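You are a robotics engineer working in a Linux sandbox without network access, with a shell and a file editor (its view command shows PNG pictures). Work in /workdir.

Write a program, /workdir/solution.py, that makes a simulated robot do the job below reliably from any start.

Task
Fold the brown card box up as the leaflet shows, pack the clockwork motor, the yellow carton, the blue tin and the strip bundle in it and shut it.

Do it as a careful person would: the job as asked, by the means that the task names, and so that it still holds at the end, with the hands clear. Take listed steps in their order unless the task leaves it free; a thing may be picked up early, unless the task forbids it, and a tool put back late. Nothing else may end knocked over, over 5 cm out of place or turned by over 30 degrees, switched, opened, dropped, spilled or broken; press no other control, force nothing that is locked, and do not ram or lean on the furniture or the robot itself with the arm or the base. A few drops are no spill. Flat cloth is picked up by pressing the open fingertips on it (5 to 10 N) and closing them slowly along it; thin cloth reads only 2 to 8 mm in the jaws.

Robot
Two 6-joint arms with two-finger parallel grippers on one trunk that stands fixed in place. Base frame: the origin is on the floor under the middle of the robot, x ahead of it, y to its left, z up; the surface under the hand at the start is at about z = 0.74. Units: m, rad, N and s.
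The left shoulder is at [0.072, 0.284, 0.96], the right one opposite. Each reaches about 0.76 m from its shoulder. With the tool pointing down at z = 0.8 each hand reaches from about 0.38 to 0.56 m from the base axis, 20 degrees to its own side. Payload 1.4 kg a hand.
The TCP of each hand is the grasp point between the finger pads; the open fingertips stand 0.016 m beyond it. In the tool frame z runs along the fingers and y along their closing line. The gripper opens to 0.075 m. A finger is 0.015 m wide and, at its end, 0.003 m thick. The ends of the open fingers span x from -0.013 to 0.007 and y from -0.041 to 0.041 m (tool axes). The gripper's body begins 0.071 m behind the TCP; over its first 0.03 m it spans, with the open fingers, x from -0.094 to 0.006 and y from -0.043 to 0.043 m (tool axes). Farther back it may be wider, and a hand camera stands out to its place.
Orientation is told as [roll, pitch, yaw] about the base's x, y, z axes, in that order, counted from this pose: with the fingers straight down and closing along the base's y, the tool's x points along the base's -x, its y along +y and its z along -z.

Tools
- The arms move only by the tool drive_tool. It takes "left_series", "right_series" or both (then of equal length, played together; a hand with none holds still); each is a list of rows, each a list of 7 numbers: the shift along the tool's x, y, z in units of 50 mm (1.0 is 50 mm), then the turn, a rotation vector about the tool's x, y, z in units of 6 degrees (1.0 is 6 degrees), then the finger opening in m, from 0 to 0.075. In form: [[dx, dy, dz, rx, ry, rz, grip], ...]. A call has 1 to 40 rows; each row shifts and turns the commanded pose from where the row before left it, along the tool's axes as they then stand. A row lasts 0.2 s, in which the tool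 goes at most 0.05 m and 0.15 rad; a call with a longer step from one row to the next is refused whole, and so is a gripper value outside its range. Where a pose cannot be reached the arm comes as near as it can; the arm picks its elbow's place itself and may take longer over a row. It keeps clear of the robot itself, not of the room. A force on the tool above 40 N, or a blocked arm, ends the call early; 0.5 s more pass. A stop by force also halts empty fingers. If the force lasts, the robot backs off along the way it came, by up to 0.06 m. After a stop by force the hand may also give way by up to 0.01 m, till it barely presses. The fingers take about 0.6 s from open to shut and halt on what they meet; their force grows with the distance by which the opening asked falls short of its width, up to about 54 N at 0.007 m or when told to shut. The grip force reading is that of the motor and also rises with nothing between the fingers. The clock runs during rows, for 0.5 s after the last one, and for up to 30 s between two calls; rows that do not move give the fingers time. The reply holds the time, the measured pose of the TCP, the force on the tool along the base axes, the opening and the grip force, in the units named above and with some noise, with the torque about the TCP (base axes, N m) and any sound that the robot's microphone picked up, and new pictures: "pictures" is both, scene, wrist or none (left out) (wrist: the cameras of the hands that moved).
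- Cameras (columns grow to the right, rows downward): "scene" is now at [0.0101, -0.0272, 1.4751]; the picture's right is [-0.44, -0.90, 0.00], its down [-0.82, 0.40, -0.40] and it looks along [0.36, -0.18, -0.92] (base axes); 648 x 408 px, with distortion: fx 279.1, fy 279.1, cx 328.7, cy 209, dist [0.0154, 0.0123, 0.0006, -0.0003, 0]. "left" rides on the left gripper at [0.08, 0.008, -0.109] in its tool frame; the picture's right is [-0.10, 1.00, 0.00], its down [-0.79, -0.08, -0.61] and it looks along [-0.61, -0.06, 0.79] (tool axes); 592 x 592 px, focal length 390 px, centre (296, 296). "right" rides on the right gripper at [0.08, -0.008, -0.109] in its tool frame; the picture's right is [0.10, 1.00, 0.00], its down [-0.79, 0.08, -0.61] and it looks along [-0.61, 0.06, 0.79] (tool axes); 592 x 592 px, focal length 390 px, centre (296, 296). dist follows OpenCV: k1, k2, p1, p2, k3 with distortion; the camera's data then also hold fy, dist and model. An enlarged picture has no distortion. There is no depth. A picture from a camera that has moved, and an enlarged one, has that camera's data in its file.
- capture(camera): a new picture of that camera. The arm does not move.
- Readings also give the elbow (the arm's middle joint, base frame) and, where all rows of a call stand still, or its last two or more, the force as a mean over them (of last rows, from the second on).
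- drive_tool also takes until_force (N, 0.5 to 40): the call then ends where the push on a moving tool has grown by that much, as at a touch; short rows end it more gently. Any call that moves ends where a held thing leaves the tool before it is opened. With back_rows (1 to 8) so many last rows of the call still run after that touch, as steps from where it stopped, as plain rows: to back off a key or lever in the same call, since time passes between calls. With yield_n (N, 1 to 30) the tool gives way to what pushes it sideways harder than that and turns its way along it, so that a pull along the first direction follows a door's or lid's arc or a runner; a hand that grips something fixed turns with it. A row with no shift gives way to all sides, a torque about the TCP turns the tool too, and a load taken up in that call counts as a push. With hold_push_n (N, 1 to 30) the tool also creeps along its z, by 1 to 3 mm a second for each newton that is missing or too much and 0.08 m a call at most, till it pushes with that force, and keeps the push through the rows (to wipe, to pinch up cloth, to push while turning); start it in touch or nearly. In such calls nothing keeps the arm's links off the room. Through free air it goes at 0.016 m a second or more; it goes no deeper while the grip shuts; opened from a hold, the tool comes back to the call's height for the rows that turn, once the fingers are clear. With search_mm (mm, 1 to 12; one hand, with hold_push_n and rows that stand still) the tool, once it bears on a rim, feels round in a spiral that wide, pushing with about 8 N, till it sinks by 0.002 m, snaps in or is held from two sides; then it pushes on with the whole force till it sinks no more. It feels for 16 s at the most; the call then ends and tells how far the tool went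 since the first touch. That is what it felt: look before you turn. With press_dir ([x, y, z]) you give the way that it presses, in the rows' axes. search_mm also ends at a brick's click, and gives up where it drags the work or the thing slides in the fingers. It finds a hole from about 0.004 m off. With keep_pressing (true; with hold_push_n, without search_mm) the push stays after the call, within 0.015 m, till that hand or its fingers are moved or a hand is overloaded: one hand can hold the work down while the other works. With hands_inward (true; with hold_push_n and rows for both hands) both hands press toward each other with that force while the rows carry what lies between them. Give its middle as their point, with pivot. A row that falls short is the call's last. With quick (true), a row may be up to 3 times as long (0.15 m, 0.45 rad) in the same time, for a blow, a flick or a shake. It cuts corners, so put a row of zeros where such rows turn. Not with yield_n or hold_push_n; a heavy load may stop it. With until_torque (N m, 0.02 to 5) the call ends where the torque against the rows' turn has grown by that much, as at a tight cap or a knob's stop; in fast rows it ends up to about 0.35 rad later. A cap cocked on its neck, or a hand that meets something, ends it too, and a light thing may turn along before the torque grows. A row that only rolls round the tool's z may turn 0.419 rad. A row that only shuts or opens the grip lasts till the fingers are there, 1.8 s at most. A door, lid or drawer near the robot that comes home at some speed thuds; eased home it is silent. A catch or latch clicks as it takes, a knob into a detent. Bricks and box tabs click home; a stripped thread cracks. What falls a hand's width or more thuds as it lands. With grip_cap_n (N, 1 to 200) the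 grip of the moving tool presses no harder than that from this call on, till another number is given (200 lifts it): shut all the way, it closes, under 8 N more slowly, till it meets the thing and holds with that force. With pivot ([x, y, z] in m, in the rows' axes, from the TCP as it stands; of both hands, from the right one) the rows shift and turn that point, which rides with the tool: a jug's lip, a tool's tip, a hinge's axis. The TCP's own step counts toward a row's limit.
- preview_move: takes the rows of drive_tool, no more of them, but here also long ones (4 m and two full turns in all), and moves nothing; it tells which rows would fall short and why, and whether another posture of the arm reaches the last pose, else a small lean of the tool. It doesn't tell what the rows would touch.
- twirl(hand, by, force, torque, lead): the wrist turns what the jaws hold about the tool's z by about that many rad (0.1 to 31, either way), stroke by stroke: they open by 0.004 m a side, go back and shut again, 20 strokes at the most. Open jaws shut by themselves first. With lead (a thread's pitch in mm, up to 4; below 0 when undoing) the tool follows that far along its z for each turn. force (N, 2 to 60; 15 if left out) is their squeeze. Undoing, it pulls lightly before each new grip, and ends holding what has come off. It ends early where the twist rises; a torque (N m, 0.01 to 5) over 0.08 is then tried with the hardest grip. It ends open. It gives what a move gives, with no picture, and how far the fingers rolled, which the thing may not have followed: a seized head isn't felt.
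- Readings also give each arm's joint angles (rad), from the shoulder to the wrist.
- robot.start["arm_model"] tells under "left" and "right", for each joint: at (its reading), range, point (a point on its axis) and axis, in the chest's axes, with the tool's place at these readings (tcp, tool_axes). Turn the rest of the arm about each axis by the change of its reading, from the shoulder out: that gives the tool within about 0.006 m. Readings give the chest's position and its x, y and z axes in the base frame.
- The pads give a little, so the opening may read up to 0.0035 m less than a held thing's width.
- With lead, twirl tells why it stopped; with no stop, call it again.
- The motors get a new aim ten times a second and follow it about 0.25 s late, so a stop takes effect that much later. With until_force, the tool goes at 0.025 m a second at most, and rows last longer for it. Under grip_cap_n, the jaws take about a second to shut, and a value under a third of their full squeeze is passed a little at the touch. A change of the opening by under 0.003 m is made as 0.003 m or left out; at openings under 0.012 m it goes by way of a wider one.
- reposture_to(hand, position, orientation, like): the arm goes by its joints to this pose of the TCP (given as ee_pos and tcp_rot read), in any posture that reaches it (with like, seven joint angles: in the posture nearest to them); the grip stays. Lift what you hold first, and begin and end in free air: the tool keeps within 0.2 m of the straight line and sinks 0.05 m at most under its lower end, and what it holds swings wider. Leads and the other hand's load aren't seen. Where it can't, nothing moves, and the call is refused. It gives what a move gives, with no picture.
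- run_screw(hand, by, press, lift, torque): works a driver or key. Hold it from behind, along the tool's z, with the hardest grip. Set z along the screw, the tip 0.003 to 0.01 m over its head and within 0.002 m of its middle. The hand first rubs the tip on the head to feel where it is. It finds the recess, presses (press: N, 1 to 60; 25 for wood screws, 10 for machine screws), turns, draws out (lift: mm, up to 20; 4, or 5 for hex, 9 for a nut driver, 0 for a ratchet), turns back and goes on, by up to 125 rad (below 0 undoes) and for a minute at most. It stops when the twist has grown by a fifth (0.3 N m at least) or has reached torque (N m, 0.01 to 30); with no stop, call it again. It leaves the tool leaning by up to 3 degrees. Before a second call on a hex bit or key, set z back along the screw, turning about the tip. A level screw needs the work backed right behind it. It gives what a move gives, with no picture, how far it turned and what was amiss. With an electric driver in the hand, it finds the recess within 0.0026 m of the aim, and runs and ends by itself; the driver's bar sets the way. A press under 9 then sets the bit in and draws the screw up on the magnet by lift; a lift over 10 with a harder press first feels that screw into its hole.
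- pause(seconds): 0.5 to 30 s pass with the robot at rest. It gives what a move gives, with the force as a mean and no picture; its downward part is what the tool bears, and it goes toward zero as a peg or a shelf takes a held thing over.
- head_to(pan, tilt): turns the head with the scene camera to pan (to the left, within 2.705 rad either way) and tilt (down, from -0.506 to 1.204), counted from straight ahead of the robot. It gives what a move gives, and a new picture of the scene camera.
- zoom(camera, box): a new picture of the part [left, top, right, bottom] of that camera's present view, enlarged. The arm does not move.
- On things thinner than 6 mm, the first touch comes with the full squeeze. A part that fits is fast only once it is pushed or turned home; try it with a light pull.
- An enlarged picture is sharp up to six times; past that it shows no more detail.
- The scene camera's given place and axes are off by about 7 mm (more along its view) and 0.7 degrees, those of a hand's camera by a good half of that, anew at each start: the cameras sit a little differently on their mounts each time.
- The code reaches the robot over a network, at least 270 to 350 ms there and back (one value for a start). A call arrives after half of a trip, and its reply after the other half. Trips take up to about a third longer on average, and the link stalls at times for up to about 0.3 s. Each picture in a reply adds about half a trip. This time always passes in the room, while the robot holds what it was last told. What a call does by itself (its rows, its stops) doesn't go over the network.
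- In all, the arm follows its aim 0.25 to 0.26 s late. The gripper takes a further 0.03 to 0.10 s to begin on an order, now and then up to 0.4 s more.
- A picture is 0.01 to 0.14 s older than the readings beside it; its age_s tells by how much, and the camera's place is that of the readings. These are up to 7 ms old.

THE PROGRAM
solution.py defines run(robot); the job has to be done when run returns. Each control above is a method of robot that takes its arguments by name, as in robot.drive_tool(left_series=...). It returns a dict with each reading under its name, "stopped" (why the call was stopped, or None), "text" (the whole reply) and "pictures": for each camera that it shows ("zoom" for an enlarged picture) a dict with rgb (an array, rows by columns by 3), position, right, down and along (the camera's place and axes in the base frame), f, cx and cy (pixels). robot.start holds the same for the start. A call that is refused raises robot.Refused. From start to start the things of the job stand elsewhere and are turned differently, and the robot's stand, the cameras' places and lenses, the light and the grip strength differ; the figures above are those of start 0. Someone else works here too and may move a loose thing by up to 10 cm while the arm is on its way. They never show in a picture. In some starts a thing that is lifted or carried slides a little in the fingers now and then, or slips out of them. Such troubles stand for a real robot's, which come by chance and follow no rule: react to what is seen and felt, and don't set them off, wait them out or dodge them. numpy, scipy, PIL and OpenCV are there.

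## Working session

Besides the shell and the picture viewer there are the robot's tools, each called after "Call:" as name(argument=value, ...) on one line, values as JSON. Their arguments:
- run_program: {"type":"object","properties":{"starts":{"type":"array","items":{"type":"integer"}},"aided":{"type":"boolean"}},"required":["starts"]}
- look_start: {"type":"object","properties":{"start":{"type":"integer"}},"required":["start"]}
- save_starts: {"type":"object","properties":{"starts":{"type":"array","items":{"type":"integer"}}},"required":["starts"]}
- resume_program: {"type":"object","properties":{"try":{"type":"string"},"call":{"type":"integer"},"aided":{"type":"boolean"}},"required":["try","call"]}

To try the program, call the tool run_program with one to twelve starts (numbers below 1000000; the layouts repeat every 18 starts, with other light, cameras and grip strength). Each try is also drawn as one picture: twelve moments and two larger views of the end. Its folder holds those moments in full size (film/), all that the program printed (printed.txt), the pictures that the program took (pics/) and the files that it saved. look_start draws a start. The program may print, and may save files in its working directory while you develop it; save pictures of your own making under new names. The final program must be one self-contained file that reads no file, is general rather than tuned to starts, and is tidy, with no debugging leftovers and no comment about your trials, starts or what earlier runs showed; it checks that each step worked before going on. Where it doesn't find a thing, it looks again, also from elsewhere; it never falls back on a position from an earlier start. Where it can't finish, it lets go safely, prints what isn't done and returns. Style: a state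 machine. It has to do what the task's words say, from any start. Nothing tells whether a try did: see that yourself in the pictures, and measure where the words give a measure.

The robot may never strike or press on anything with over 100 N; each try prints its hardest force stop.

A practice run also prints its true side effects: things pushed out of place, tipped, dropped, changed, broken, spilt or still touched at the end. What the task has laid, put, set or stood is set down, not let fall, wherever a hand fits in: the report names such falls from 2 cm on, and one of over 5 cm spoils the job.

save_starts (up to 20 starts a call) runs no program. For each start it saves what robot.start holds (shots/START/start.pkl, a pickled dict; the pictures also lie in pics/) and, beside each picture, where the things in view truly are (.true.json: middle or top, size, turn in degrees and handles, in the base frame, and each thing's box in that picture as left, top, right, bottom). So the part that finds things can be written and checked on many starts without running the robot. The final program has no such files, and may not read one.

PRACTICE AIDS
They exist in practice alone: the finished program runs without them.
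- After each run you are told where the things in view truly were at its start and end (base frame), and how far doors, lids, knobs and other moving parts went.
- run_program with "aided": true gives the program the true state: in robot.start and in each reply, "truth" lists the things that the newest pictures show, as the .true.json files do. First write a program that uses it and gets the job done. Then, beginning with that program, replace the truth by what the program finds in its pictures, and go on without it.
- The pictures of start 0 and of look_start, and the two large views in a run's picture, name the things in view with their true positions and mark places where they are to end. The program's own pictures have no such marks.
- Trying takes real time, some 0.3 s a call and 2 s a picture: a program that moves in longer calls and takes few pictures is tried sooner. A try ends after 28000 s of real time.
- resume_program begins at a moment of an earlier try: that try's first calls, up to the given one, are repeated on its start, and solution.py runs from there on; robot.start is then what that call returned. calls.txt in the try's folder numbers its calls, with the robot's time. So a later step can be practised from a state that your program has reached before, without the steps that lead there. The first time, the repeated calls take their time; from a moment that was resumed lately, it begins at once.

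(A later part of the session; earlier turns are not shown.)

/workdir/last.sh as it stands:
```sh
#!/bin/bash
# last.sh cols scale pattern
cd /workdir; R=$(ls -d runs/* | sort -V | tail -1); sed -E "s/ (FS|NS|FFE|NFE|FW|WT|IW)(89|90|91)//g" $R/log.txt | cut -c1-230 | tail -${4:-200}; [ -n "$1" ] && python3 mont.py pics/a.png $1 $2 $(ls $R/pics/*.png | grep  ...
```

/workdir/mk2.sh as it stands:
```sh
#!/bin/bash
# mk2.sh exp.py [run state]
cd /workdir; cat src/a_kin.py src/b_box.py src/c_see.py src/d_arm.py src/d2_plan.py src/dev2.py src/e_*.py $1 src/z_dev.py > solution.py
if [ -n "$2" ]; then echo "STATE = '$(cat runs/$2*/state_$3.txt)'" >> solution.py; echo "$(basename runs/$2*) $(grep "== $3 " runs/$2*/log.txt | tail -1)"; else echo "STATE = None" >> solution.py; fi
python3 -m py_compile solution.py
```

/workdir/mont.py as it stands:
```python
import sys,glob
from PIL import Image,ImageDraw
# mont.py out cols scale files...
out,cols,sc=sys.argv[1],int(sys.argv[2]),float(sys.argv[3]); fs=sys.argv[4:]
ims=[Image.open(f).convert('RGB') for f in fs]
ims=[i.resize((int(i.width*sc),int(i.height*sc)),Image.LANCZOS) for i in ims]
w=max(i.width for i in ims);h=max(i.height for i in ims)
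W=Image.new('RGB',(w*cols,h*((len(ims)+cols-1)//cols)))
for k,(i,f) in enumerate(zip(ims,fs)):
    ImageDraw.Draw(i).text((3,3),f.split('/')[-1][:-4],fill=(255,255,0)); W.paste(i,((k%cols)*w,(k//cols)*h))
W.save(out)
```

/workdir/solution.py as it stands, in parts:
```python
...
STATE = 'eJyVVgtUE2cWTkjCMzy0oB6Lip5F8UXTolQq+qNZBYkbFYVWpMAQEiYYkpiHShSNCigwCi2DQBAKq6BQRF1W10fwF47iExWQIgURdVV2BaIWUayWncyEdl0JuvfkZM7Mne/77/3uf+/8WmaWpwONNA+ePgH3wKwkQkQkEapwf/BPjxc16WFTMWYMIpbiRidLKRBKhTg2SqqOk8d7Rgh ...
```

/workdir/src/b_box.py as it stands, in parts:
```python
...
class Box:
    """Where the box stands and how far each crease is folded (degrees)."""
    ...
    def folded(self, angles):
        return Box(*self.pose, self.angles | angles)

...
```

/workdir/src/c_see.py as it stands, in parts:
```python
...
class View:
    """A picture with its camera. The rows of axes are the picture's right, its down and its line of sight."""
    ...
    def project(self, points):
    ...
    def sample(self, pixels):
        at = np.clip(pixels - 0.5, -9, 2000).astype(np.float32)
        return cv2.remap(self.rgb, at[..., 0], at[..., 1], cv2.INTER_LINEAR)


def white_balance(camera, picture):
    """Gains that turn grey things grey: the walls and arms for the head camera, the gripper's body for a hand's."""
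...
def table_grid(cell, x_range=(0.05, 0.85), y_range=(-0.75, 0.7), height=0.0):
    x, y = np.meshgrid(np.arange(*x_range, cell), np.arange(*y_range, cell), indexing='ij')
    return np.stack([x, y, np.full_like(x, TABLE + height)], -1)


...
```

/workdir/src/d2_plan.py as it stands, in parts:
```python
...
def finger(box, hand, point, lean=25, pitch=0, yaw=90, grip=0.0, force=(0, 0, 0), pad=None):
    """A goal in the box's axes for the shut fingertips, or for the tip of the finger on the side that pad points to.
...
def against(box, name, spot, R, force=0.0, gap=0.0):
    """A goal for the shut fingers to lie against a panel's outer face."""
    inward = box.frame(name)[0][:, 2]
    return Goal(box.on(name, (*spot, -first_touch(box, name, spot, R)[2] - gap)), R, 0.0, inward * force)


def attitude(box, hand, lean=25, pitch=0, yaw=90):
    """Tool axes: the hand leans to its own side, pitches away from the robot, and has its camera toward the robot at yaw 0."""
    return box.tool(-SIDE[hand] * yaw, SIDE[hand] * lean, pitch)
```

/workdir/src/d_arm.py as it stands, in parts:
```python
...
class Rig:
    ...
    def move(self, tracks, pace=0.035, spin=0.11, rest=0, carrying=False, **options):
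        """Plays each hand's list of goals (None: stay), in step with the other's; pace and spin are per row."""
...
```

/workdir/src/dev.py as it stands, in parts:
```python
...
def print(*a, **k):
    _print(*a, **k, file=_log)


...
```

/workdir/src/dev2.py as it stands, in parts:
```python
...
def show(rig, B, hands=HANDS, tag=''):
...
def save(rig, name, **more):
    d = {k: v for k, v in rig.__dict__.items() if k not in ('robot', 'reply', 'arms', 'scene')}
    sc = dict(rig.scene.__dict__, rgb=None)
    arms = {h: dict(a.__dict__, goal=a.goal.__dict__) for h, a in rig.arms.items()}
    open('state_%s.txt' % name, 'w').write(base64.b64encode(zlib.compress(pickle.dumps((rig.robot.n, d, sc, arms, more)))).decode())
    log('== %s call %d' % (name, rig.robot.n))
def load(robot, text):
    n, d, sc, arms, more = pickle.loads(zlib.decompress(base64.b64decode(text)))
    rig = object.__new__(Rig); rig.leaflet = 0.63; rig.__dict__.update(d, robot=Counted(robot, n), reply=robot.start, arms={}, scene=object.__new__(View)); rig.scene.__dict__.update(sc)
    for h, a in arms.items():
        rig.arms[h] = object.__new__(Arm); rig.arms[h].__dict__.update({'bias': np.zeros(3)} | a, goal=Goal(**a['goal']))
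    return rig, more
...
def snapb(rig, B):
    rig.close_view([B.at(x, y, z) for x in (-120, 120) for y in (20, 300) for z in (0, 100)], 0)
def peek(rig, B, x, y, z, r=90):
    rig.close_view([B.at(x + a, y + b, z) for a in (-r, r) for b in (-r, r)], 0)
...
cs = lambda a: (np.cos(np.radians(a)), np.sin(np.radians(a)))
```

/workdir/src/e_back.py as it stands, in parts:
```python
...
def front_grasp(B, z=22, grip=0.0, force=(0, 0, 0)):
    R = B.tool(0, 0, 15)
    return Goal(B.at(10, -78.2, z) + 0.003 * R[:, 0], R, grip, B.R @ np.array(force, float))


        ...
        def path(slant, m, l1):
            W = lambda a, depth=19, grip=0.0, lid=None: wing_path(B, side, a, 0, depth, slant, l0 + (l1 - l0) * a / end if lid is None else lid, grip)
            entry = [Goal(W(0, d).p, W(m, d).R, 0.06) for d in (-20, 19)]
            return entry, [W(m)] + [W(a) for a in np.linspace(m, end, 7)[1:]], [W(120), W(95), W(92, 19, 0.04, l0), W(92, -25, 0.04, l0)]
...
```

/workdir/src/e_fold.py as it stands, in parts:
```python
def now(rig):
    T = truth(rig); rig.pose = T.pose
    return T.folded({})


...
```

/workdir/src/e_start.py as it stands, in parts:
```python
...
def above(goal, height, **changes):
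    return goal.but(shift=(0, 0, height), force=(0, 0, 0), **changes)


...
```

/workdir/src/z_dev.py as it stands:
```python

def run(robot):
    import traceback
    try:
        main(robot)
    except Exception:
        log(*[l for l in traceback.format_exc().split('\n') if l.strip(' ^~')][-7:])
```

```bash
cd /workdir && ./last.sh 5 0.35 zoom
```

```text
458 r[22 242 170]e[-0 1 1]F[-1 -1 -2]o2.1 | 0 -0 -0 FBE92 NBE92 BW25 LID26 FWG85 NWG85
465 r[20 267 28]e[-3 -3 0]F[0 1 -0]o2.1 | -0 -0 0 FBE92 NBE92 BW25 LID3 FWG85 NWG85 FL134
470 r[-7 335 122]e[-2 0 0]F[-0 -0 -0] | -0 -0 0 FBE92 NBE92 BW25 LID10 FWG85 NWG85 FL76
== flap2 call 194
474 l[-5 -78 47]e[-0 -2 -0]F[0 0 -3]o12.9 r[-7 335 121]e[-2 0 0]F[-0 -0 -0] | -0 -4 -1 FBE92 NBE92 BW25 LID11 FWG85 NWG85 FL76
== hold_top call 195
   !! body right 2 5 -0.005
481 l[-4 -75 47]e[0 -3 -1]F[-0 0 -3]o12.6 r[-3 51 118]e[-3 1 -1]F[0 -2 -1] | 1 0 -1/1 FBE92 NBE92 BW82 LID42 FWG85 NWG85 FL76
== up call 198
483 l[-4 -75 47]e[0 -3 -1]F[0 0 -3]o12.6 r[-2 31 111]e[-2 7 -2]F[0 -2 -2] | 1 0 -1/1 FBE92 NBE92 BW90 LID44 FWG86 NWG86 FL76
485 l[-5 -77 46]e[-0 -5 -1]F[-0 1 -3]o12.3 r[0 26 104]e[0 21 0]F[-1 -5 -5] | 2 -3 -2 FBE92 NBE92 BW90 LID49 FWG87 NWG87 FL76
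487 l[-5 -80 47]e[-1 -9 -1]F[-0 1 -3]o12.3 r[-0 23 105]e[-0 29 13]F[-1 -8 -10] | 1 -7 -1 FBE92 NBE92 BW90 LID49 FWG87 NWG87 FL77
489 l[-5 -81 47]e[-1 -10 -1]F[-0 1 -3]o12.3 r[0 22 105]e[0 38 24]F[-2 -10 -15] | 2 -7 -1 FBE92 NBE92 BW90 LID49 FWG87 NWG87 FL77
== ajar call 206
494 l[-6 -159 107]e[0 0 1]F[-0 0 -0]o21.3 r[1 25 97]e[1 3 -8]F[0 0 0] | 2 -7 -1 FBE92 NBE92 BW89 LID55 FWG87 NWG87 FL77
498 r[-4 -9 66]e[0 6 7]F[-1 -2 -7] | -4 -26 -1 FBE92 NBE92 BW90 LID84 FWG88 NWG88 FL48
503 r[-5 -12 65]e[-0 3 6]F[-1 -1 -18] | -4 -27 -1 FBE92 NBE92 BW90 LID88 FWG88 NWG88 FL14
508 r[-8 300 200]e[-3 0 -1]F[0 0 1] | -3 -36 -1 FBE92 NBE92 BW90 LID53 FWG85 NWG85 FL38
508 r[-8 300 200]e[-3 0 -1]F[0 0 1] | -3 -36 -1 FBE92 NBE92 BW90 LID53 FWG85 NWG85 FL38
== close_lid call 216
```

View /workdir/pics/a.png

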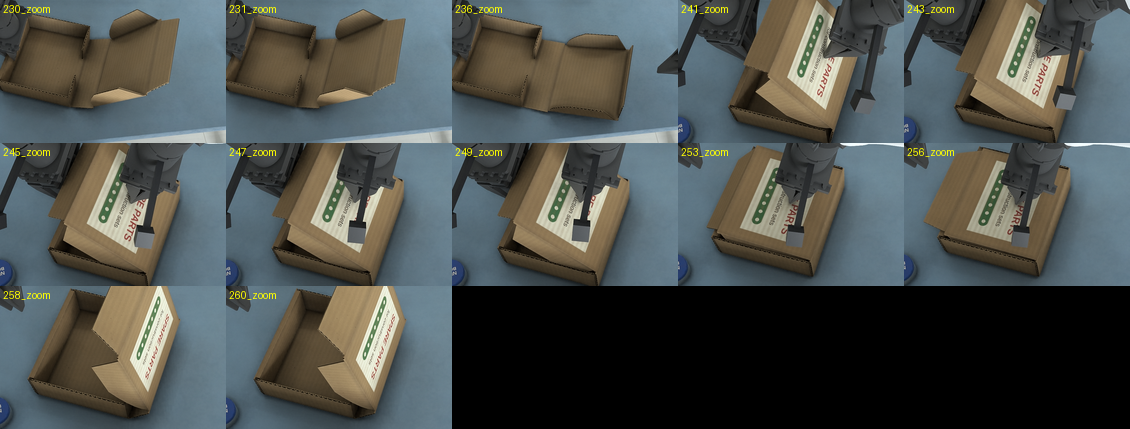

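```bash
cd /workdir && cat > e2.py <<'E'
def top_press(B, y=-77, z=59, force=10, lean=38):
    return finger(B, 'left', (0, y, z), lean, 12, 0, 0.0, (0, 0, -force))
def hold_top(rig, B):
    rig.move({'left': [front_grasp(B), front_grasp(B, 22, 0.03), front_grasp(B, 80, 0.03), top_press(B, z=75, force=0), top_press(B, z=62, force=0), top_press(B)]}, pace=0.025, rest=1); show(rig, B)
def lid_push(B, bw, lid, s, lean, f=0.0, x=0):
    F = B.folded({'back': bw, 'lid': lid})
    return against(F, 'lid', (x, 136.7 + s), attitude(B, 'right', lean, 12, 0), f)
def astride(B, lid, y=28, lean=38, g=0.072, f=1.5, back=0):
    c, s = cs(90 - lid)
    return finger(B, 'right', (0, y, 59 + (81.5 - y) * s / c), lean, 12, 0, g, (0, -f * s - back, -f * c), -Y)
def close_lid(rig, B):
    P = lambda y, z, lean=50: finger(B, 'right', (0, y, z), lean, 12, 0)
    rig.move({'right': [P(335, 120), P(320, 8)]})
    rig.move({'right': [P(275, 8), lid_push(B, 20, 10, 115, 50)] + [lid_push(B, *k) for k in ((40, 10, 110, 50), (62, 10, 90, 50), (80, 10, 70, 45, 1), (90, 12, 60, 40, 1.5), (90, 30, 70, 38, 1.5))]}, pace=0.02); peek(rig, B, 0, 0, 70, 110); show(rig, B)
    save(rig, 'up')
    for k in ((48, 35), (62, 27)):
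        rig.move({'right': [astride(B, *k)]}, pace=0.015, rest=1); peek(rig, B, 0, 0, 70, 110); show(rig, B)
    save(rig, 'ajar')
    L = lambda y, z, f=0, lean=45: finger(B, 'left', (0, y, z), lean, 12, 0, 0.0, (0, f, 0))
    rig.move({'left': [top_press(B, force=0), L(-105, 68), L(-108, 104), L(-90, 103)]}, pace=0.02); show(rig, B)
    for k in ((-76, 95, 1.5), (-66, 88, 2.5)):
        rig.move({'left': [L(*k)], 'right': [astride(B, 62, 27, back=k[2] * 0.6)]}, pace=0.01, rest=1); peek(rig, B, 0, -20, 70, 100); show(rig, B)
    for lid, k in ((70, (-68, 76, 2.5)), (78, (-73, 68, 2.5))):
        rig.move({'left': [L(*k)], 'right': [astride(B, lid, 27, f=2.5, back=1.5)]}, pace=0.01, rest=1); peek(rig, B, 0, -20, 70, 100); show(rig, B)
    rig.move({'left': [L(-90, 80), L(-170, 130, 0, 20)], 'right': [astride(B, 80, 27, f=3), astride(B, 90, 27, f=6)]}, pace=0.015, rest=20); peek(rig, B, 0, 0, 50, 110); show(rig, B)
    rig.move({'right': [astride(B, 90, 27, f=0), above(astride(B, 90, 30), 0.1), finger(B, 'right', (0, 300, 200), 20, 12, 0)]}); peek(rig, B, 0, 0, 50, 110); show(rig, B, ['right'])
    rig.robot.pause(seconds=20); peek(rig, B, 0, 0, 50, 110); show(rig, B, ['right'])
def main(robot):
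    rig, more = load(robot, STATE); snapb(rig, Box(*rig.pose))
    for step in (hold_top, close_lid):
        step(rig, now(rig)); now(rig); save(rig, step.__name__)
E
./mk2.sh e2.py 062 flap2;  python3 dry.py
```

```text
062_start5 == flap2 call 194
dry done 17
```

Call:
resume_program(try="062_start5", call=194, aided=true)

```text
start 5: the program ran to its end; ended at 532 s after 24 calls; force stops 0; side effects: none; picture: runs/063_start5/film.png
truly, at the start (base frame, m): brown card box middle [0.406, -0.016, 0.741], turned -170.0 degrees; brown card box inside top [0.406, -0.018, 0.743], turned -170.0 degrees; yellow carton middle [0.293, 0.322, 0.751], turned 83.0 degrees; blue tin middle [0.36, 0.245, 0.751], turned 101.0 degrees; strip bundle middle [0.418, -0.434, 0.748], turned 124.0 degrees; brown card box right back ear middle [0.307, -0.143, 0.741], turned to 0.0 degrees (shut 90.0, open 0.0); brown card box right front ear middle [0.27, 0.069, 0.741], turned to -0.0 degrees (shut 90.0, open 0.0); brown card box right lid wing middle [0.336, -0.248, 0.741], turned to 0.0 degrees (shut 90.0, open 0.0); brown card box right side middle [0.288, -0.037, 0.741], turned to 0.0 degrees (shut 90.0, open 0.0); brown card box back wall middle [0.425, -0.124, 0.741], turned to -0.0 degrees (shut 90.0, open 0.0); brown card box wall top middle [0.382, 0.122, 0.741], turned to -0.0 degrees (shut 90.0, open 0.0); brown card box inner wall middle [0.377, 0.152, 0.741], turned to -0.0 degrees (shut 90.0, open 0.0); brown card box front wall middle [0.387, 0.091, 0.741], turned to -0.0 degrees (shut 90.0, open 0.0); brown card box lid middle [0.442, -0.226, 0.741], turned to 0.0 degrees (shut 90.0, open 0.0); brown card box lid flap middle [0.459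, -0.324, 0.741], turned to 0.0 degrees (shut 90.0, open 0.0); brown card box left back ear middle [0.542, -0.102, 0.741], turned to 0.0 degrees (shut 90.0, open 0.0)
truly, at the end (base frame, m): brown card box middle [0.432, 0.048, 0.741], turned 160.0 degrees; clockwork motor middle [0.646, -0.328, 0.751], turned 173.0 degrees; brown card box inside top [0.432, 0.046, 0.743], turned 160.0 degrees; yellow carton middle [0.293, 0.322, 0.751], turned 83.0 degrees; blue tin middle [0.36, 0.245, 0.751], turned 101.0 degrees; strip bundle middle [0.418, -0.434, 0.748], turned 124.0 degrees; brown card box wall top middle [0.46, 0.122, 0.797], turned to 89.4 degrees (shut 90.0, open 0.0); brown card box front wall middle [0.461, 0.125, 0.769], turned to 89.5 degrees (shut 90.0, open 0.0); brown card box inner wall middle [0.458, 0.118, 0.769], turned to 89.8 degrees (shut 90.0, open 0.0); brown card box right front ear middle [0.401, 0.143, 0.769], turned to 89.6 degrees (shut 90.0, open 0.0); brown card box left side middle [0.518, 0.016, 0.769], turned to 89.2 degrees (shut 90.0, open 0.0); brown card box right side middle [0.346, 0.08, 0.769], turned to 89.2 degrees (shut 90.0, open 0.0); brown card box lid middle [0.396, -0.05, 0.86], turned to 48.7 degrees (shut 90.0, open 0.0); brown card box lid flap middle [0.408, -0.018, 0.943], turned to 61.4 degrees (shut 90.0, open 0.0); brown card box left lid wing middle [0.487, -0.061, 0.86], turned to 85.0 degrees (shut 90.0, open 0.0); brown card box right lid wing middle [0.32, 0.001, 0.86], turned to 85.0 degrees (shut 90.0, open 0.0)
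truly, parts that move: brown card box right back ear turns from 90 (shut) to 0 (open) degrees: 0 at the start, 0 to 91.7 on the way, 91.7 at the end; brown card box right front ear turns from 90 (shut) to 0 (open) degrees: -0 at the start, -0 to 89.6 on the way, 89.6 at the end; brown card box right lid wing turns from 90 (shut) to 0 (open) degrees: 0 at the start, 0 to 87.9 on the way, 85 at the end; brown card box right side turns from 90 (shut) to 0 (open) degrees: 0 at the start, 0 to 89.3 on the way, 89.2 at the end; brown card box back wall turns from 90 (shut) to 0 (open) degrees: -0 at the start, -0 to 90.5 on the way, 90.5 at the end; brown card box wall top turns from 90 (shut) to 0 (open) degrees: -0 at the start, -0 to 90.6 on the way, 89.4 at the end; brown card box inner wall turns from 90 (shut) to 0 (open) degrees: -0 at the start, -0 to 90 on the way, 89.8 at the end; brown card box front wall turns from 90 (shut) to 0 (open) degrees: -0 at the start, -0 to 89.6 on the way, 89.5 at the end
```

```bash
cd /workdir && ./last.sh 5 0.35 zoom
```

```text
476 l[-3 -78 60]e[1 -1 -0]F[0 1 -10] r[-7 335 121]e[-2 0 0]F[0 -0 -0] | 0 0 0 FBE92 NBE92 BW25 LID10 FWG85 NWG85 FL76
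== hold_top call 196
   !! body right 2 5 -0.003
483 l[-3 -81 60]e[2 -4 -0]F[-0 1 -10] r[-2 51 118]e[-2 2 -1]F[-0 -2 -1] | 0 -0 -0/4 FBE92 NBE92 BW81 LID41 FWG85 NWG85 FL76
== up call 199
486 l[-3 -81 58]e[2 -4 -2]F[0 1 -10] r[-7 59 88]e[3 -5 8]F[-1 -2 -4]o72.3 | -0 -1 0 FBE92 NBE92 BW90 LID44 FWG86 NWG85 FL76
488 l[-3 -81 58]e[1 -4 -2]F[0 1 -10] r[-7 53 76]e[2 -2 8]F[-1 -3 -5]o72.3 | -0 -1 0 FBE92 NBE92 BW90 LID55 FWG87 NWG85 FL76
== ajar call 203
491 l[-4 -93 99]e[1 -3 -5]F[-0 0 1] r[-8 53 76]e[2 -2 8]F[-1 -3 -5]o72.3 | -1 -1 -0 FBE92 NBE92 BW90 LID55 FWG87 NWG85 FL76
492 l[-3 -74 95]e[2 2 -1]F[-0 1 0] r[-9 50 74]e[1 -5 7]F[-1 -2 -3]o72.3 | -2 -4 -0 FBE92 NBE92 BW90 LID55 FWG87 NWG85 FL80
494 l[-3 -62 87]e[2 4 -2]F[0 1 1] r[-9 50 75]e[1 -6 8]F[-1 -2 -3]o72.3 | -2 -5 -0 FBE92 NBE92 BW90 LID54 FWG87 NWG85 FL100
496 l[-4 -62 82]e[1 6 5]F[0 2 -0] r[-11 46 73]e[-2 -9 15]F[-1 -4 -6]o72.6 | -3 -7 0 FBE92 NBE92 BW90 LID56 FWG87 NWG85 FL103
499 l[-3 -67 72]e[2 6 3]F[-0 1 -0] r[-13 43 68]e[-3 -13 18]F[-1 -3 -6]o72.6 | -3 -11 1 FBE92 NBE92 BW90 LID59 FWG87 NWG85 FL104
506 l[-2 -169 128]e[3 1 -3]F[0 -0 1] r[-11 51 45]e[-2 -4 6]F[-0 -0 -8]o72.6 | -0 -2 1 FBE92 NBE92 BW90 LID83 FWG88 NWG88 FL56
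510 r[-6 301 200]e[-1 1 -1]F[0 0 0] | 2 -14 0 FBE92 NBE92 BW90 LID49 FWG85 NWG85 FL61
510 r[-6 301 200]e[-1 1 -1]F[0 0 0] | 2 -14 0 FBE92 NBE92 BW90 LID49 FWG85 NWG85 FL61
== close_lid call 218
```

View /workdir/pics/a.png

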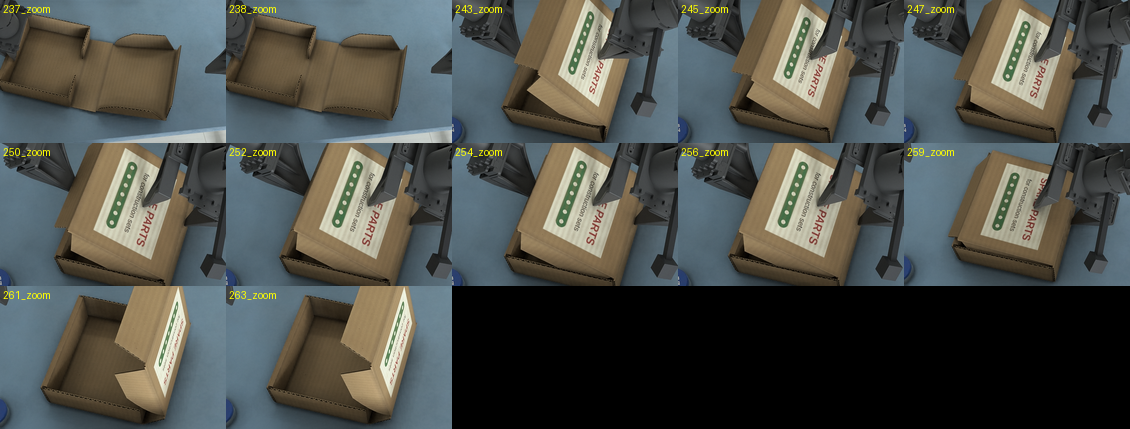

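```bash
cd /workdir && python3 - <<'E'
s=open('e2.py').read()
a=s.index("    P = lambda y, z, lean=50")
b=s.index("def main")
s=s[:a]+"""    for k in ((90, 48, 85, 32, 2.5), (90, 62, 95, 25, 3)):
        rig.move({'right': [lid_push(B, *k)]}, pace=0.015, rest=1); peek(rig, B, 0, 0, 70, 110); show(rig, B)
    save(rig, 'ajar')
    L = lambda y, z, f=0, lean=45: finger(B, 'left', (0, y, z), lean, 12, 0, 0.0, (0, f, 0))
    rig.move({'left': [top_press(B, force=0), L(-105, 68), L(-108, 104), L(-90, 103)]}, pace=0.02); show(rig, B)
    rig.move({'left': [L(-76, 95, 0.5), L(-66, 88, 1.5)]}, pace=0.01, rest=1); peek(rig, B, 0, -20, 70, 100); show(rig, B)
    for lid, k in ((71, (-67, 76, 1.5)), (79, (-72, 68, 1.5))):
        rig.move({'left': [L(*k)], 'right': [lid_push(B, 90, lid, 95, 22, 3.5)]}, pace=0.01, rest=1); peek(rig, B, 0, -20, 70, 100); show(rig, B)
    end = lid_push(B, 90, 90, 95, 22, 6)
    rig.move({'left': [L(-90, 80), L(-170, 130, 0, 20)], 'right': [lid_push(B, 90, 81, 95, 22, 3.5), end]}, pace=0.015, rest=20); peek(rig, B, 0, 0, 50, 110); show(rig, B)
    rig.move({'right': [above(end, 0), above(end, 0.1), finger(B, 'right', (0, 300, 200), 20, 12, 0)]}); peek(rig, B, 0, 0, 50, 110); show(rig, B, ['right'])
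    rig.reply = rig.robot.pause(seconds=20); peek(rig, B, 0, 0, 50, 110); show(rig, B, ['right'])
"""+s[b:].replace("(hold_top, close_lid)","(close_lid,)")
s=s.replace("step(rig, now(rig))","step(rig, Box(*rig.pose))")
open('e2.py','w').write(s)
E
./mk2.sh e2.py 063 up;  python3 dry.py
```

```text
063_start5 == up call 199
dry done 12
```

Call:
resume_program(try="063_start5", call=199, aided=true)

```text
start 5: the program ran to its end; ended at 530 s after 18 calls; force stops 0; side effects: none; picture: runs/064_start5/film.png
truly, at the start (base frame, m): brown card box middle [0.406, -0.016, 0.741], turned -170.0 degrees; brown card box inside top [0.406, -0.018, 0.743], turned -170.0 degrees; yellow carton middle [0.293, 0.322, 0.751], turned 83.0 degrees; blue tin middle [0.36, 0.245, 0.751], turned 101.0 degrees; strip bundle middle [0.418, -0.434, 0.748], turned 124.0 degrees; brown card box right back ear middle [0.307, -0.143, 0.741], turned to 0.0 degrees (shut 90.0, open 0.0); brown card box right front ear middle [0.27, 0.069, 0.741], turned to -0.0 degrees (shut 90.0, open 0.0); brown card box right lid wing middle [0.336, -0.248, 0.741], turned to 0.0 degrees (shut 90.0, open 0.0); brown card box right side middle [0.288, -0.037, 0.741], turned to 0.0 degrees (shut 90.0, open 0.0); brown card box back wall middle [0.425, -0.124, 0.741], turned to -0.0 degrees (shut 90.0, open 0.0); brown card box wall top middle [0.382, 0.122, 0.741], turned to -0.0 degrees (shut 90.0, open 0.0); brown card box inner wall middle [0.377, 0.152, 0.741], turned to -0.0 degrees (shut 90.0, open 0.0); brown card box front wall middle [0.387, 0.091, 0.741], turned to -0.0 degrees (shut 90.0, open 0.0); brown card box lid middle [0.442, -0.226, 0.741], turned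 to 0.0 degrees (shut 90.0, open 0.0); brown card box lid flap middle [0.459, -0.324, 0.741], turned to 0.0 degrees (shut 90.0, open 0.0); brown card box left back ear middle [0.542, -0.102, 0.741], turned to 0.0 degrees (shut 90.0, open 0.0)
truly, at the end (base frame, m): brown card box middle [0.433, 0.047, 0.742], turned 159.0 degrees; clockwork motor middle [0.646, -0.328, 0.751], turned 173.0 degrees; brown card box inside top [0.433, 0.045, 0.743], turned 159.0 degrees; yellow carton middle [0.293, 0.322, 0.751], turned 83.0 degrees; blue tin middle [0.36, 0.245, 0.751], turned 101.0 degrees; strip bundle middle [0.418, -0.434, 0.748], turned 124.0 degrees; brown card box wall top middle [0.462, 0.12, 0.797], turned to 89.4 degrees (shut 90.0, open 0.0); brown card box front wall middle [0.463, 0.123, 0.769], turned to 89.5 degrees (shut 90.0, open 0.0); brown card box inner wall middle [0.46, 0.117, 0.769], turned to 89.9 degrees (shut 90.0, open 0.0); brown card box lid flap middle [0.459, 0.113, 0.767], turned to 88.2 degrees (shut 90.0, open 0.0); brown card box right front ear middle [0.403, 0.142, 0.769], turned to 89.6 degrees (shut 90.0, open 0.0); brown card box lid middle [0.432, 0.043, 0.793], turned to 92.0 degrees (shut 90.0, open 0.0); brown card box right lid wing middle [0.351, 0.077, 0.772], turned to 88.1 degrees (shut 90.0, open 0.0); brown card box right side middle [0.348, 0.08, 0.769], turned to 89.6 degrees (shut 90.0, open 0.0); brown card box left lid wing middle [0.514, 0.013, 0.772], turned to 88.1 degrees (shut 90.0, open 0.0); brown card box left side middle [0.519, 0.014, 0.769], turned to 89.6 degrees (shut 90.0, open 0.0)
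truly, parts that move: brown card box right back ear turns from 90 (shut) to 0 (open) degrees: 0 at the start, 0 to 92.1 on the way, 92.1 at the end; brown card box right front ear turns from 90 (shut) to 0 (open) degrees: -0 at the start, -0 to 89.6 on the way, 89.6 at the end; brown card box right lid wing turns from 90 (shut) to 0 (open) degrees: 0 at the start, 0 to 88.1 on the way, 88.1 at the end; brown card box right side turns from 90 (shut) to 0 (open) degrees: 0 at the start, 0 to 89.6 on the way, 89.6 at the end; brown card box back wall turns from 90 (shut) to 0 (open) degrees: -0 at the start, -0 to 90.5 on the way, 90.5 at the end; brown card box wall top turns from 90 (shut) to 0 (open) degrees: -0 at the start, -0 to 90.6 on the way, 89.4 at the end; brown card box inner wall turns from 90 (shut) to 0 (open) degrees: -0 at the start, -0 to 90 on the way, 89.9 at the end; brown card box front wall turns from 90 (shut) to 0 (open) degrees: -0 at the start, -0 to 89.6 on the way, 89.5 at the end
```

```bash
cd /workdir && ./last.sh 5 0.35 zoom
```

```text
486 l[-3 -82 59]e[2 -5 -1]F[-0 1 -10] r[-0 27 111]e[-0 7 -4]F[0 -3 -2] | 0 -0 -0/5 FBE92 NBE92 BW90 LID47 FWG86 NWG86 FL76
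488 l[-3 -83 59]e[2 -6 -1]F[-0 1 -10] r[0 17 96]e[0 18 -7]F[-0 -4 -4] | 0 -1 -0/5 FBE92 NBE92 BW90 LID63 FWG88 NWG88 FL76
== ajar call 204
491 l[-4 -93 101]e[1 -3 -3]F[-0 0 0] r[0 5 98]e[0 6 -6]F[0 -2 -2] | 1 -12 -0 FBE92 NBE92 BW90 LID59 FWG87 NWG87 FL78
493 l[-3 -66 88]e[2 -0 -1]F[-0 1 0] r[0 5 98]e[0 6 -6]F[0 -2 -2] | 1 -12 -0 FBE92 NBE92 BW90 LID59 FWG87 NWG87 FL115
495 l[-4 -67 77]e[1 0 0]F[0 2 0] r[0 -0 89]e[0 7 -2]F[-0 -2 -4] | 1 -12 -0 FBE92 NBE92 BW90 LID67 FWG88 NWG88 FL121
497 l[-3 -72 65]e[2 -0 -4]F[0 1 1] r[-0 -4 79]e[-0 7 1]F[-0 -2 -5] | 1 -12 -0 FBE92 NBE92 BW90 LID75 FWG88 NWG88 FL118
504 l[-2 -169 126]e[3 1 -5]F[0 -0 1] r[-1 -8 58]e[-1 6 -3]F[-0 -1 -6] | 1 -12 -0 FBE92 NBE92 BW90 LID92 FWG88 NWG88 FL88
508 r[-9 299 201]e[-4 -1 0]F[0 0 0] | 0 -13 -1 FBE92 NBE92 BW90 LID92 FWG88 NWG88 FL88
530 r[-9 299 201]e[-4 -1 0]F[0 0 0] | 0 -13 -1 FBE92 NBE92 BW90 LID92 FWG88 NWG88 FL88
== close_lid call 217
```

View /workdir/pics/a.png

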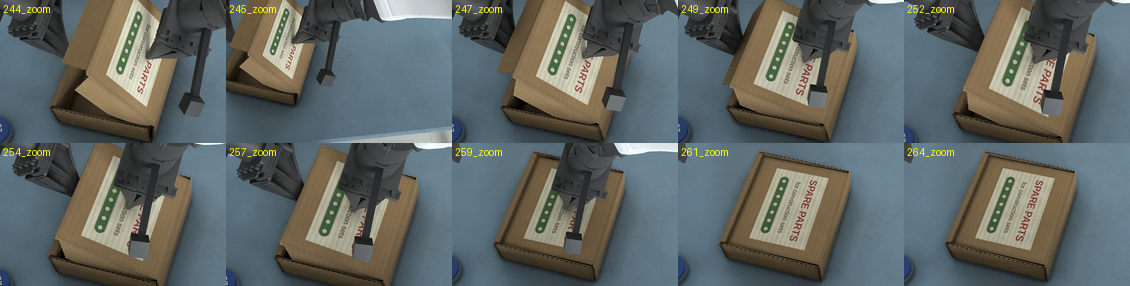

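```bash
cd /workdir && cp e2.py s7.py
python3 - <<'E'
import json,glob,numpy as np
for s in range(18):
    T={}
    for f in glob.glob(f'shots/{s}/pics/*.true.json')+glob.glob(f'shots/{s}/*.true.json'):
        d=json.load(open(f))
        for t in (d if isinstance(d,list) else d.get('things',d.get('truth',[]))): T[t['name']]=t
    if s==0: print({k:v for k,v in T.items() if k in('leaflet','clockwork motor','brown card box')})
    o=[]
    for k,n in (('brown card box','B'),('leaflet','L'),('clockwork motor','M'),('strip bundle','S'),('yellow carton','C'),('blue tin','T')):
        t=T.get(k)
        o.append(n+(' %.2f %5.2f %4.0f'%(*t['centre'][:2],t['yaw']%(360 if n in'BL' else 180)) if t else ' '*16))
    print('%2d'%s,' | '.join(o))
E
```

```text
{'brown card box': {'name': 'brown card box', 'centre': [0.297, -0.152, 0.741], 'size': [0.183, 0.163, 0.003], 'yaw': -154.0, 'tilt': 0, 'foot_top_z': [0.74, 0.743], 'box': [0, 0, 292, 267]}, 'clockwork motor': {'name': 'clockwork motor', 'centre': [0.271, -0.538, 0.751], 'size': [0.064, 0.042, 0.022], 'yaw': 14.0, 'tilt': 0, 'foot_top_z': [0.74, 0.762]}}
 0 B 0.30 -0.15  206 | L                 | M 0.27 -0.54   14 | S 0.39 -0.53   58 | C 0.51  0.09   65 | T 0.27  0.19  128
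 1 B 0.48  0.07  209 | L                 | M 0.62 -0.38   81 | S 0.50 -0.33  108 | C 0.38  0.46   79 | T 0.40  0.38   35
 2 B 0.45 -0.07  188 | L                 | M 0.66 -0.47   61 | S 0.49 -0.56  139 | C 0.69  0.10   80 | T 0.52  0.27   71
 3 B 0.47 -0.09  155 | L                 | M 0.52 -0.59  120 | S 0.41 -0.44   29 | C 0.69  0.22  146 | T 0.38  0.23   30
 4 B 0.48  0.09  160 | L                 | M 0.40 -0.29  142 | S 0.59 -0.31  165 | C 0.39  0.34   94 | T 0.53  0.38    1
 5 B 0.41 -0.02  190 | L                 | M                 | S 0.42 -0.43  124 | C 0.29  0.32   83 | T 0.36  0.24  101
 6 B 0.35 -0.14  211 | L                 | M 0.49 -0.61  144 | S 0.26 -0.48   65 | C 0.31  0.21  127 | T 0.43  0.24   32
 7 B 0.47 -0.01  193 | L                 | M 0.61 -0.43   19 | S 0.52 -0.51   36 | C 0.67  0.32   37 | T 0.46  0.29   97
 8 B 0.35 -0.04  188 | L                 | M 0.42 -0.53   76 | S 0.29 -0.48   47 | C 0.35  0.24  164 | T 0.44  0.32  154
 9 B 0.41 -0.03  142 | L                 | M 0.54 -0.40   79 | S 0.32 -0.54  106 | C 0.36  0.22   70 | T 0.27  0.18  165
10 B 0.38 -0.04  150 | L                 | M 0.60 -0.45   62 | S 0.48 -0.51   67 | C 0.56  0.20   27 | T 0.40  0.22  126
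11 B 0.43 -0.06  167 | L                 | M 0.60 -0.54  133 | S 0.47 -0.43  170 | C 0.35  0.22  175 | T                
12 B 0.42 -0.05  191 | L                 | M 0.65 -0.41  166 | S 0.58 -0.53  160 | C 0.35  0.29  140 | T 0.57  0.22  120
13 B 0.29  0.02  193 | L                 | M 0.27 -0.44  150 | S                 | C 0.43  0.26    9 | T 0.31  0.33    4
14 B 0.50 -0.09  151 | L                 | M 0.66 -0.45   59 | S 0.48 -0.52    1 | C 0.64  0.14   89 | T 0.49  0.21   78
15 B 0.45  0.12  174 | L                 | M 0.45 -0.30   84 | S 0.30 -0.24  117 | C 0.29  0.39   88 | T 0.41  0.49   62
16 B 0.27 -0.00  199 | L                 | M 0.31 -0.47  162 | S 0.20 -0.37   57 | C 0.51  0.23  146 | T 0.28  0.29   38
17 B 0.35 -0.11  187 | L                 | M 0.42 -0.52   10 | S 0.24 -0.50   33 | C 0.27  0.19  138 | T 0.46  0.23  107
```

```bash
cd /workdir && ls runs | tr '\n' ' '; echo; ls shots/0 shots/0/pics; ls runs/025_start5/pics | head -30; cat runs/064_start5/pics/264_zoom*.json | head -c 700
```

```text
002_start3 003_start8 004_start8 005_start8 006_start8 007_start8 008_start5 009_start5 010_start5 011_start5 012_start5 013_start7 014_start7 015_start12 015_start5 015_start8 016_start12 016_start5 016_start8 017_start12 018_start5 018_start8 019_start5 020_start8 021_start5 022_start5 023_start5 024_start5 025_start5 026_start5 027_start5 028_start5 029_start5 030_start5 031_start5 032_start5 033_start5 034_start5 035_start5 036_start5 037_start5 038_start5 039_start5 040_start5 041_start5 042_start5 043_start5 044_start5 045_start5 046_start5 047_start5 048_start5 049_start5 050_start5 051_start5 052_start5 053_start5 054_start5 055_start5 056_start5 057_start5 058_start5 059_start5 060_start5 061_start5 062_start5 063_start5 064_start5 
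shots/0:
pics
start.pkl

shots/0/pics:
000_left.json
000_left.png
000_left.true.json
000_right.json
000_right.png
000_right.true.json
000_scene.json
000_scene.png
000_scene.true.json
030_scene.json
030_scene.png
031_zoom.json
031_zoom.png
038_zoom.json
038_zoom.png
047_zoom.json
047_zoom.png
048_right.json
048_right.png
{"position": [0.0204, -0.0066, 1.4788], "right": [-0.0984, -0.9951, 0.0], "down": [-0.8871, 0.0877, -0.4531], "along": [0.4509, -0.0446, -0.8915], "f": 1384.8, "cx": 482.3, "cy": 275.3, "age_s": 0.022}
```

```bash
cd /workdir && cat > lib.py <<'E'
import pickle, json, glob, os
_c=os.getcwd(); os.chdir('/tmp')
for f in ('a_kin','b_box','c_see'): exec(open('/workdir/src/%s.py'%f).read())
os.chdir(_c)
def start(s): return pickle.load(open('/workdir/shots/%d/start.pkl'%s,'rb'))
def pic(path):
    d=json.load(open(path.replace('.png','.json'))); d['rgb']=cv2.imread(path)[...,::-1]; return d
def write(name,img): cv2.imwrite('/workdir/pics/'+name,np.clip(img,0,255).astype(np.uint8)[...,::-1])
E
python3 - <<'E'
exec(open('lib.py').read())
ims=[]
for s in (0,2,3,13,14,16):
    p=start(s)['pictures']['scene']; v=View(p,white_balance('scene',p))
    g=table_grid(0.004,(0.0,1.0),(-0.8,0.7))
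    ims.append(v.sample(v.project(g))[::-1,::-1]*1.3)
write('a.png',np.vstack([np.hstack(ims[:3]),np.hstack(ims[3:])]))
E
```

```text
(no output)
```

View /workdir/pics/a.png

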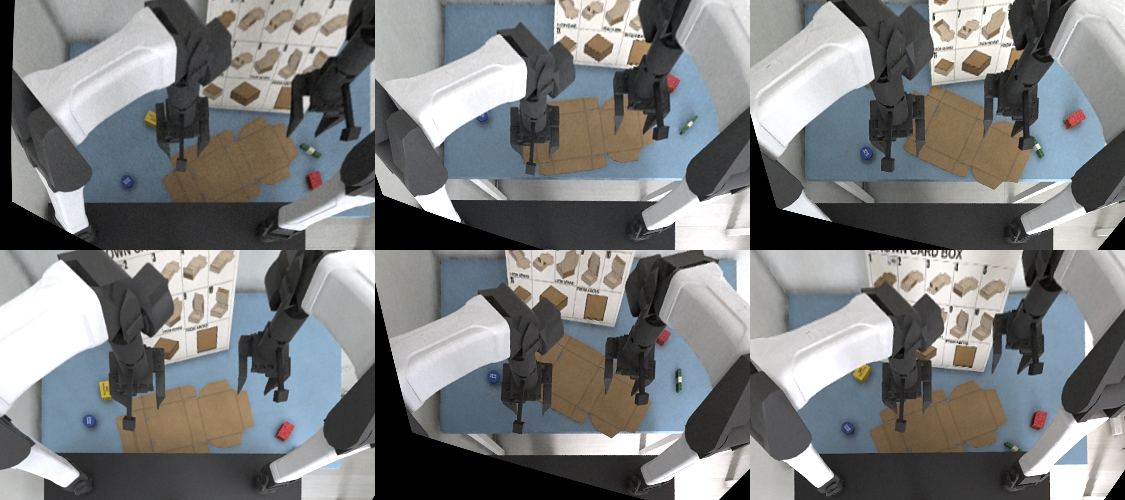

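View /workdir/runs/064_start5/pics/030_scene.png

```text
The path /workdir/runs/064_start5/pics/030_scene.png does not exist. Please provide a valid path.
```

```bash
cd /workdir && ls runs/048_start5/pics | tr '\n' ' '; python3 mont.py pics/a.png 2 1.0 runs/025_start5/pics/030_scene.png $(ls runs/048_start5/pics/*zoom.png | sed -n 3p)
```

```text
100_zoom.json 100_zoom.png 101_zoom.json 101_zoom.png 112_zoom.json 112_zoom.png 120_zoom.json 120_zoom.png 127_zoom.json 127_zoom.png 133_zoom.json 133_zoom.png 143_zoom.json 143_zoom.png 
```

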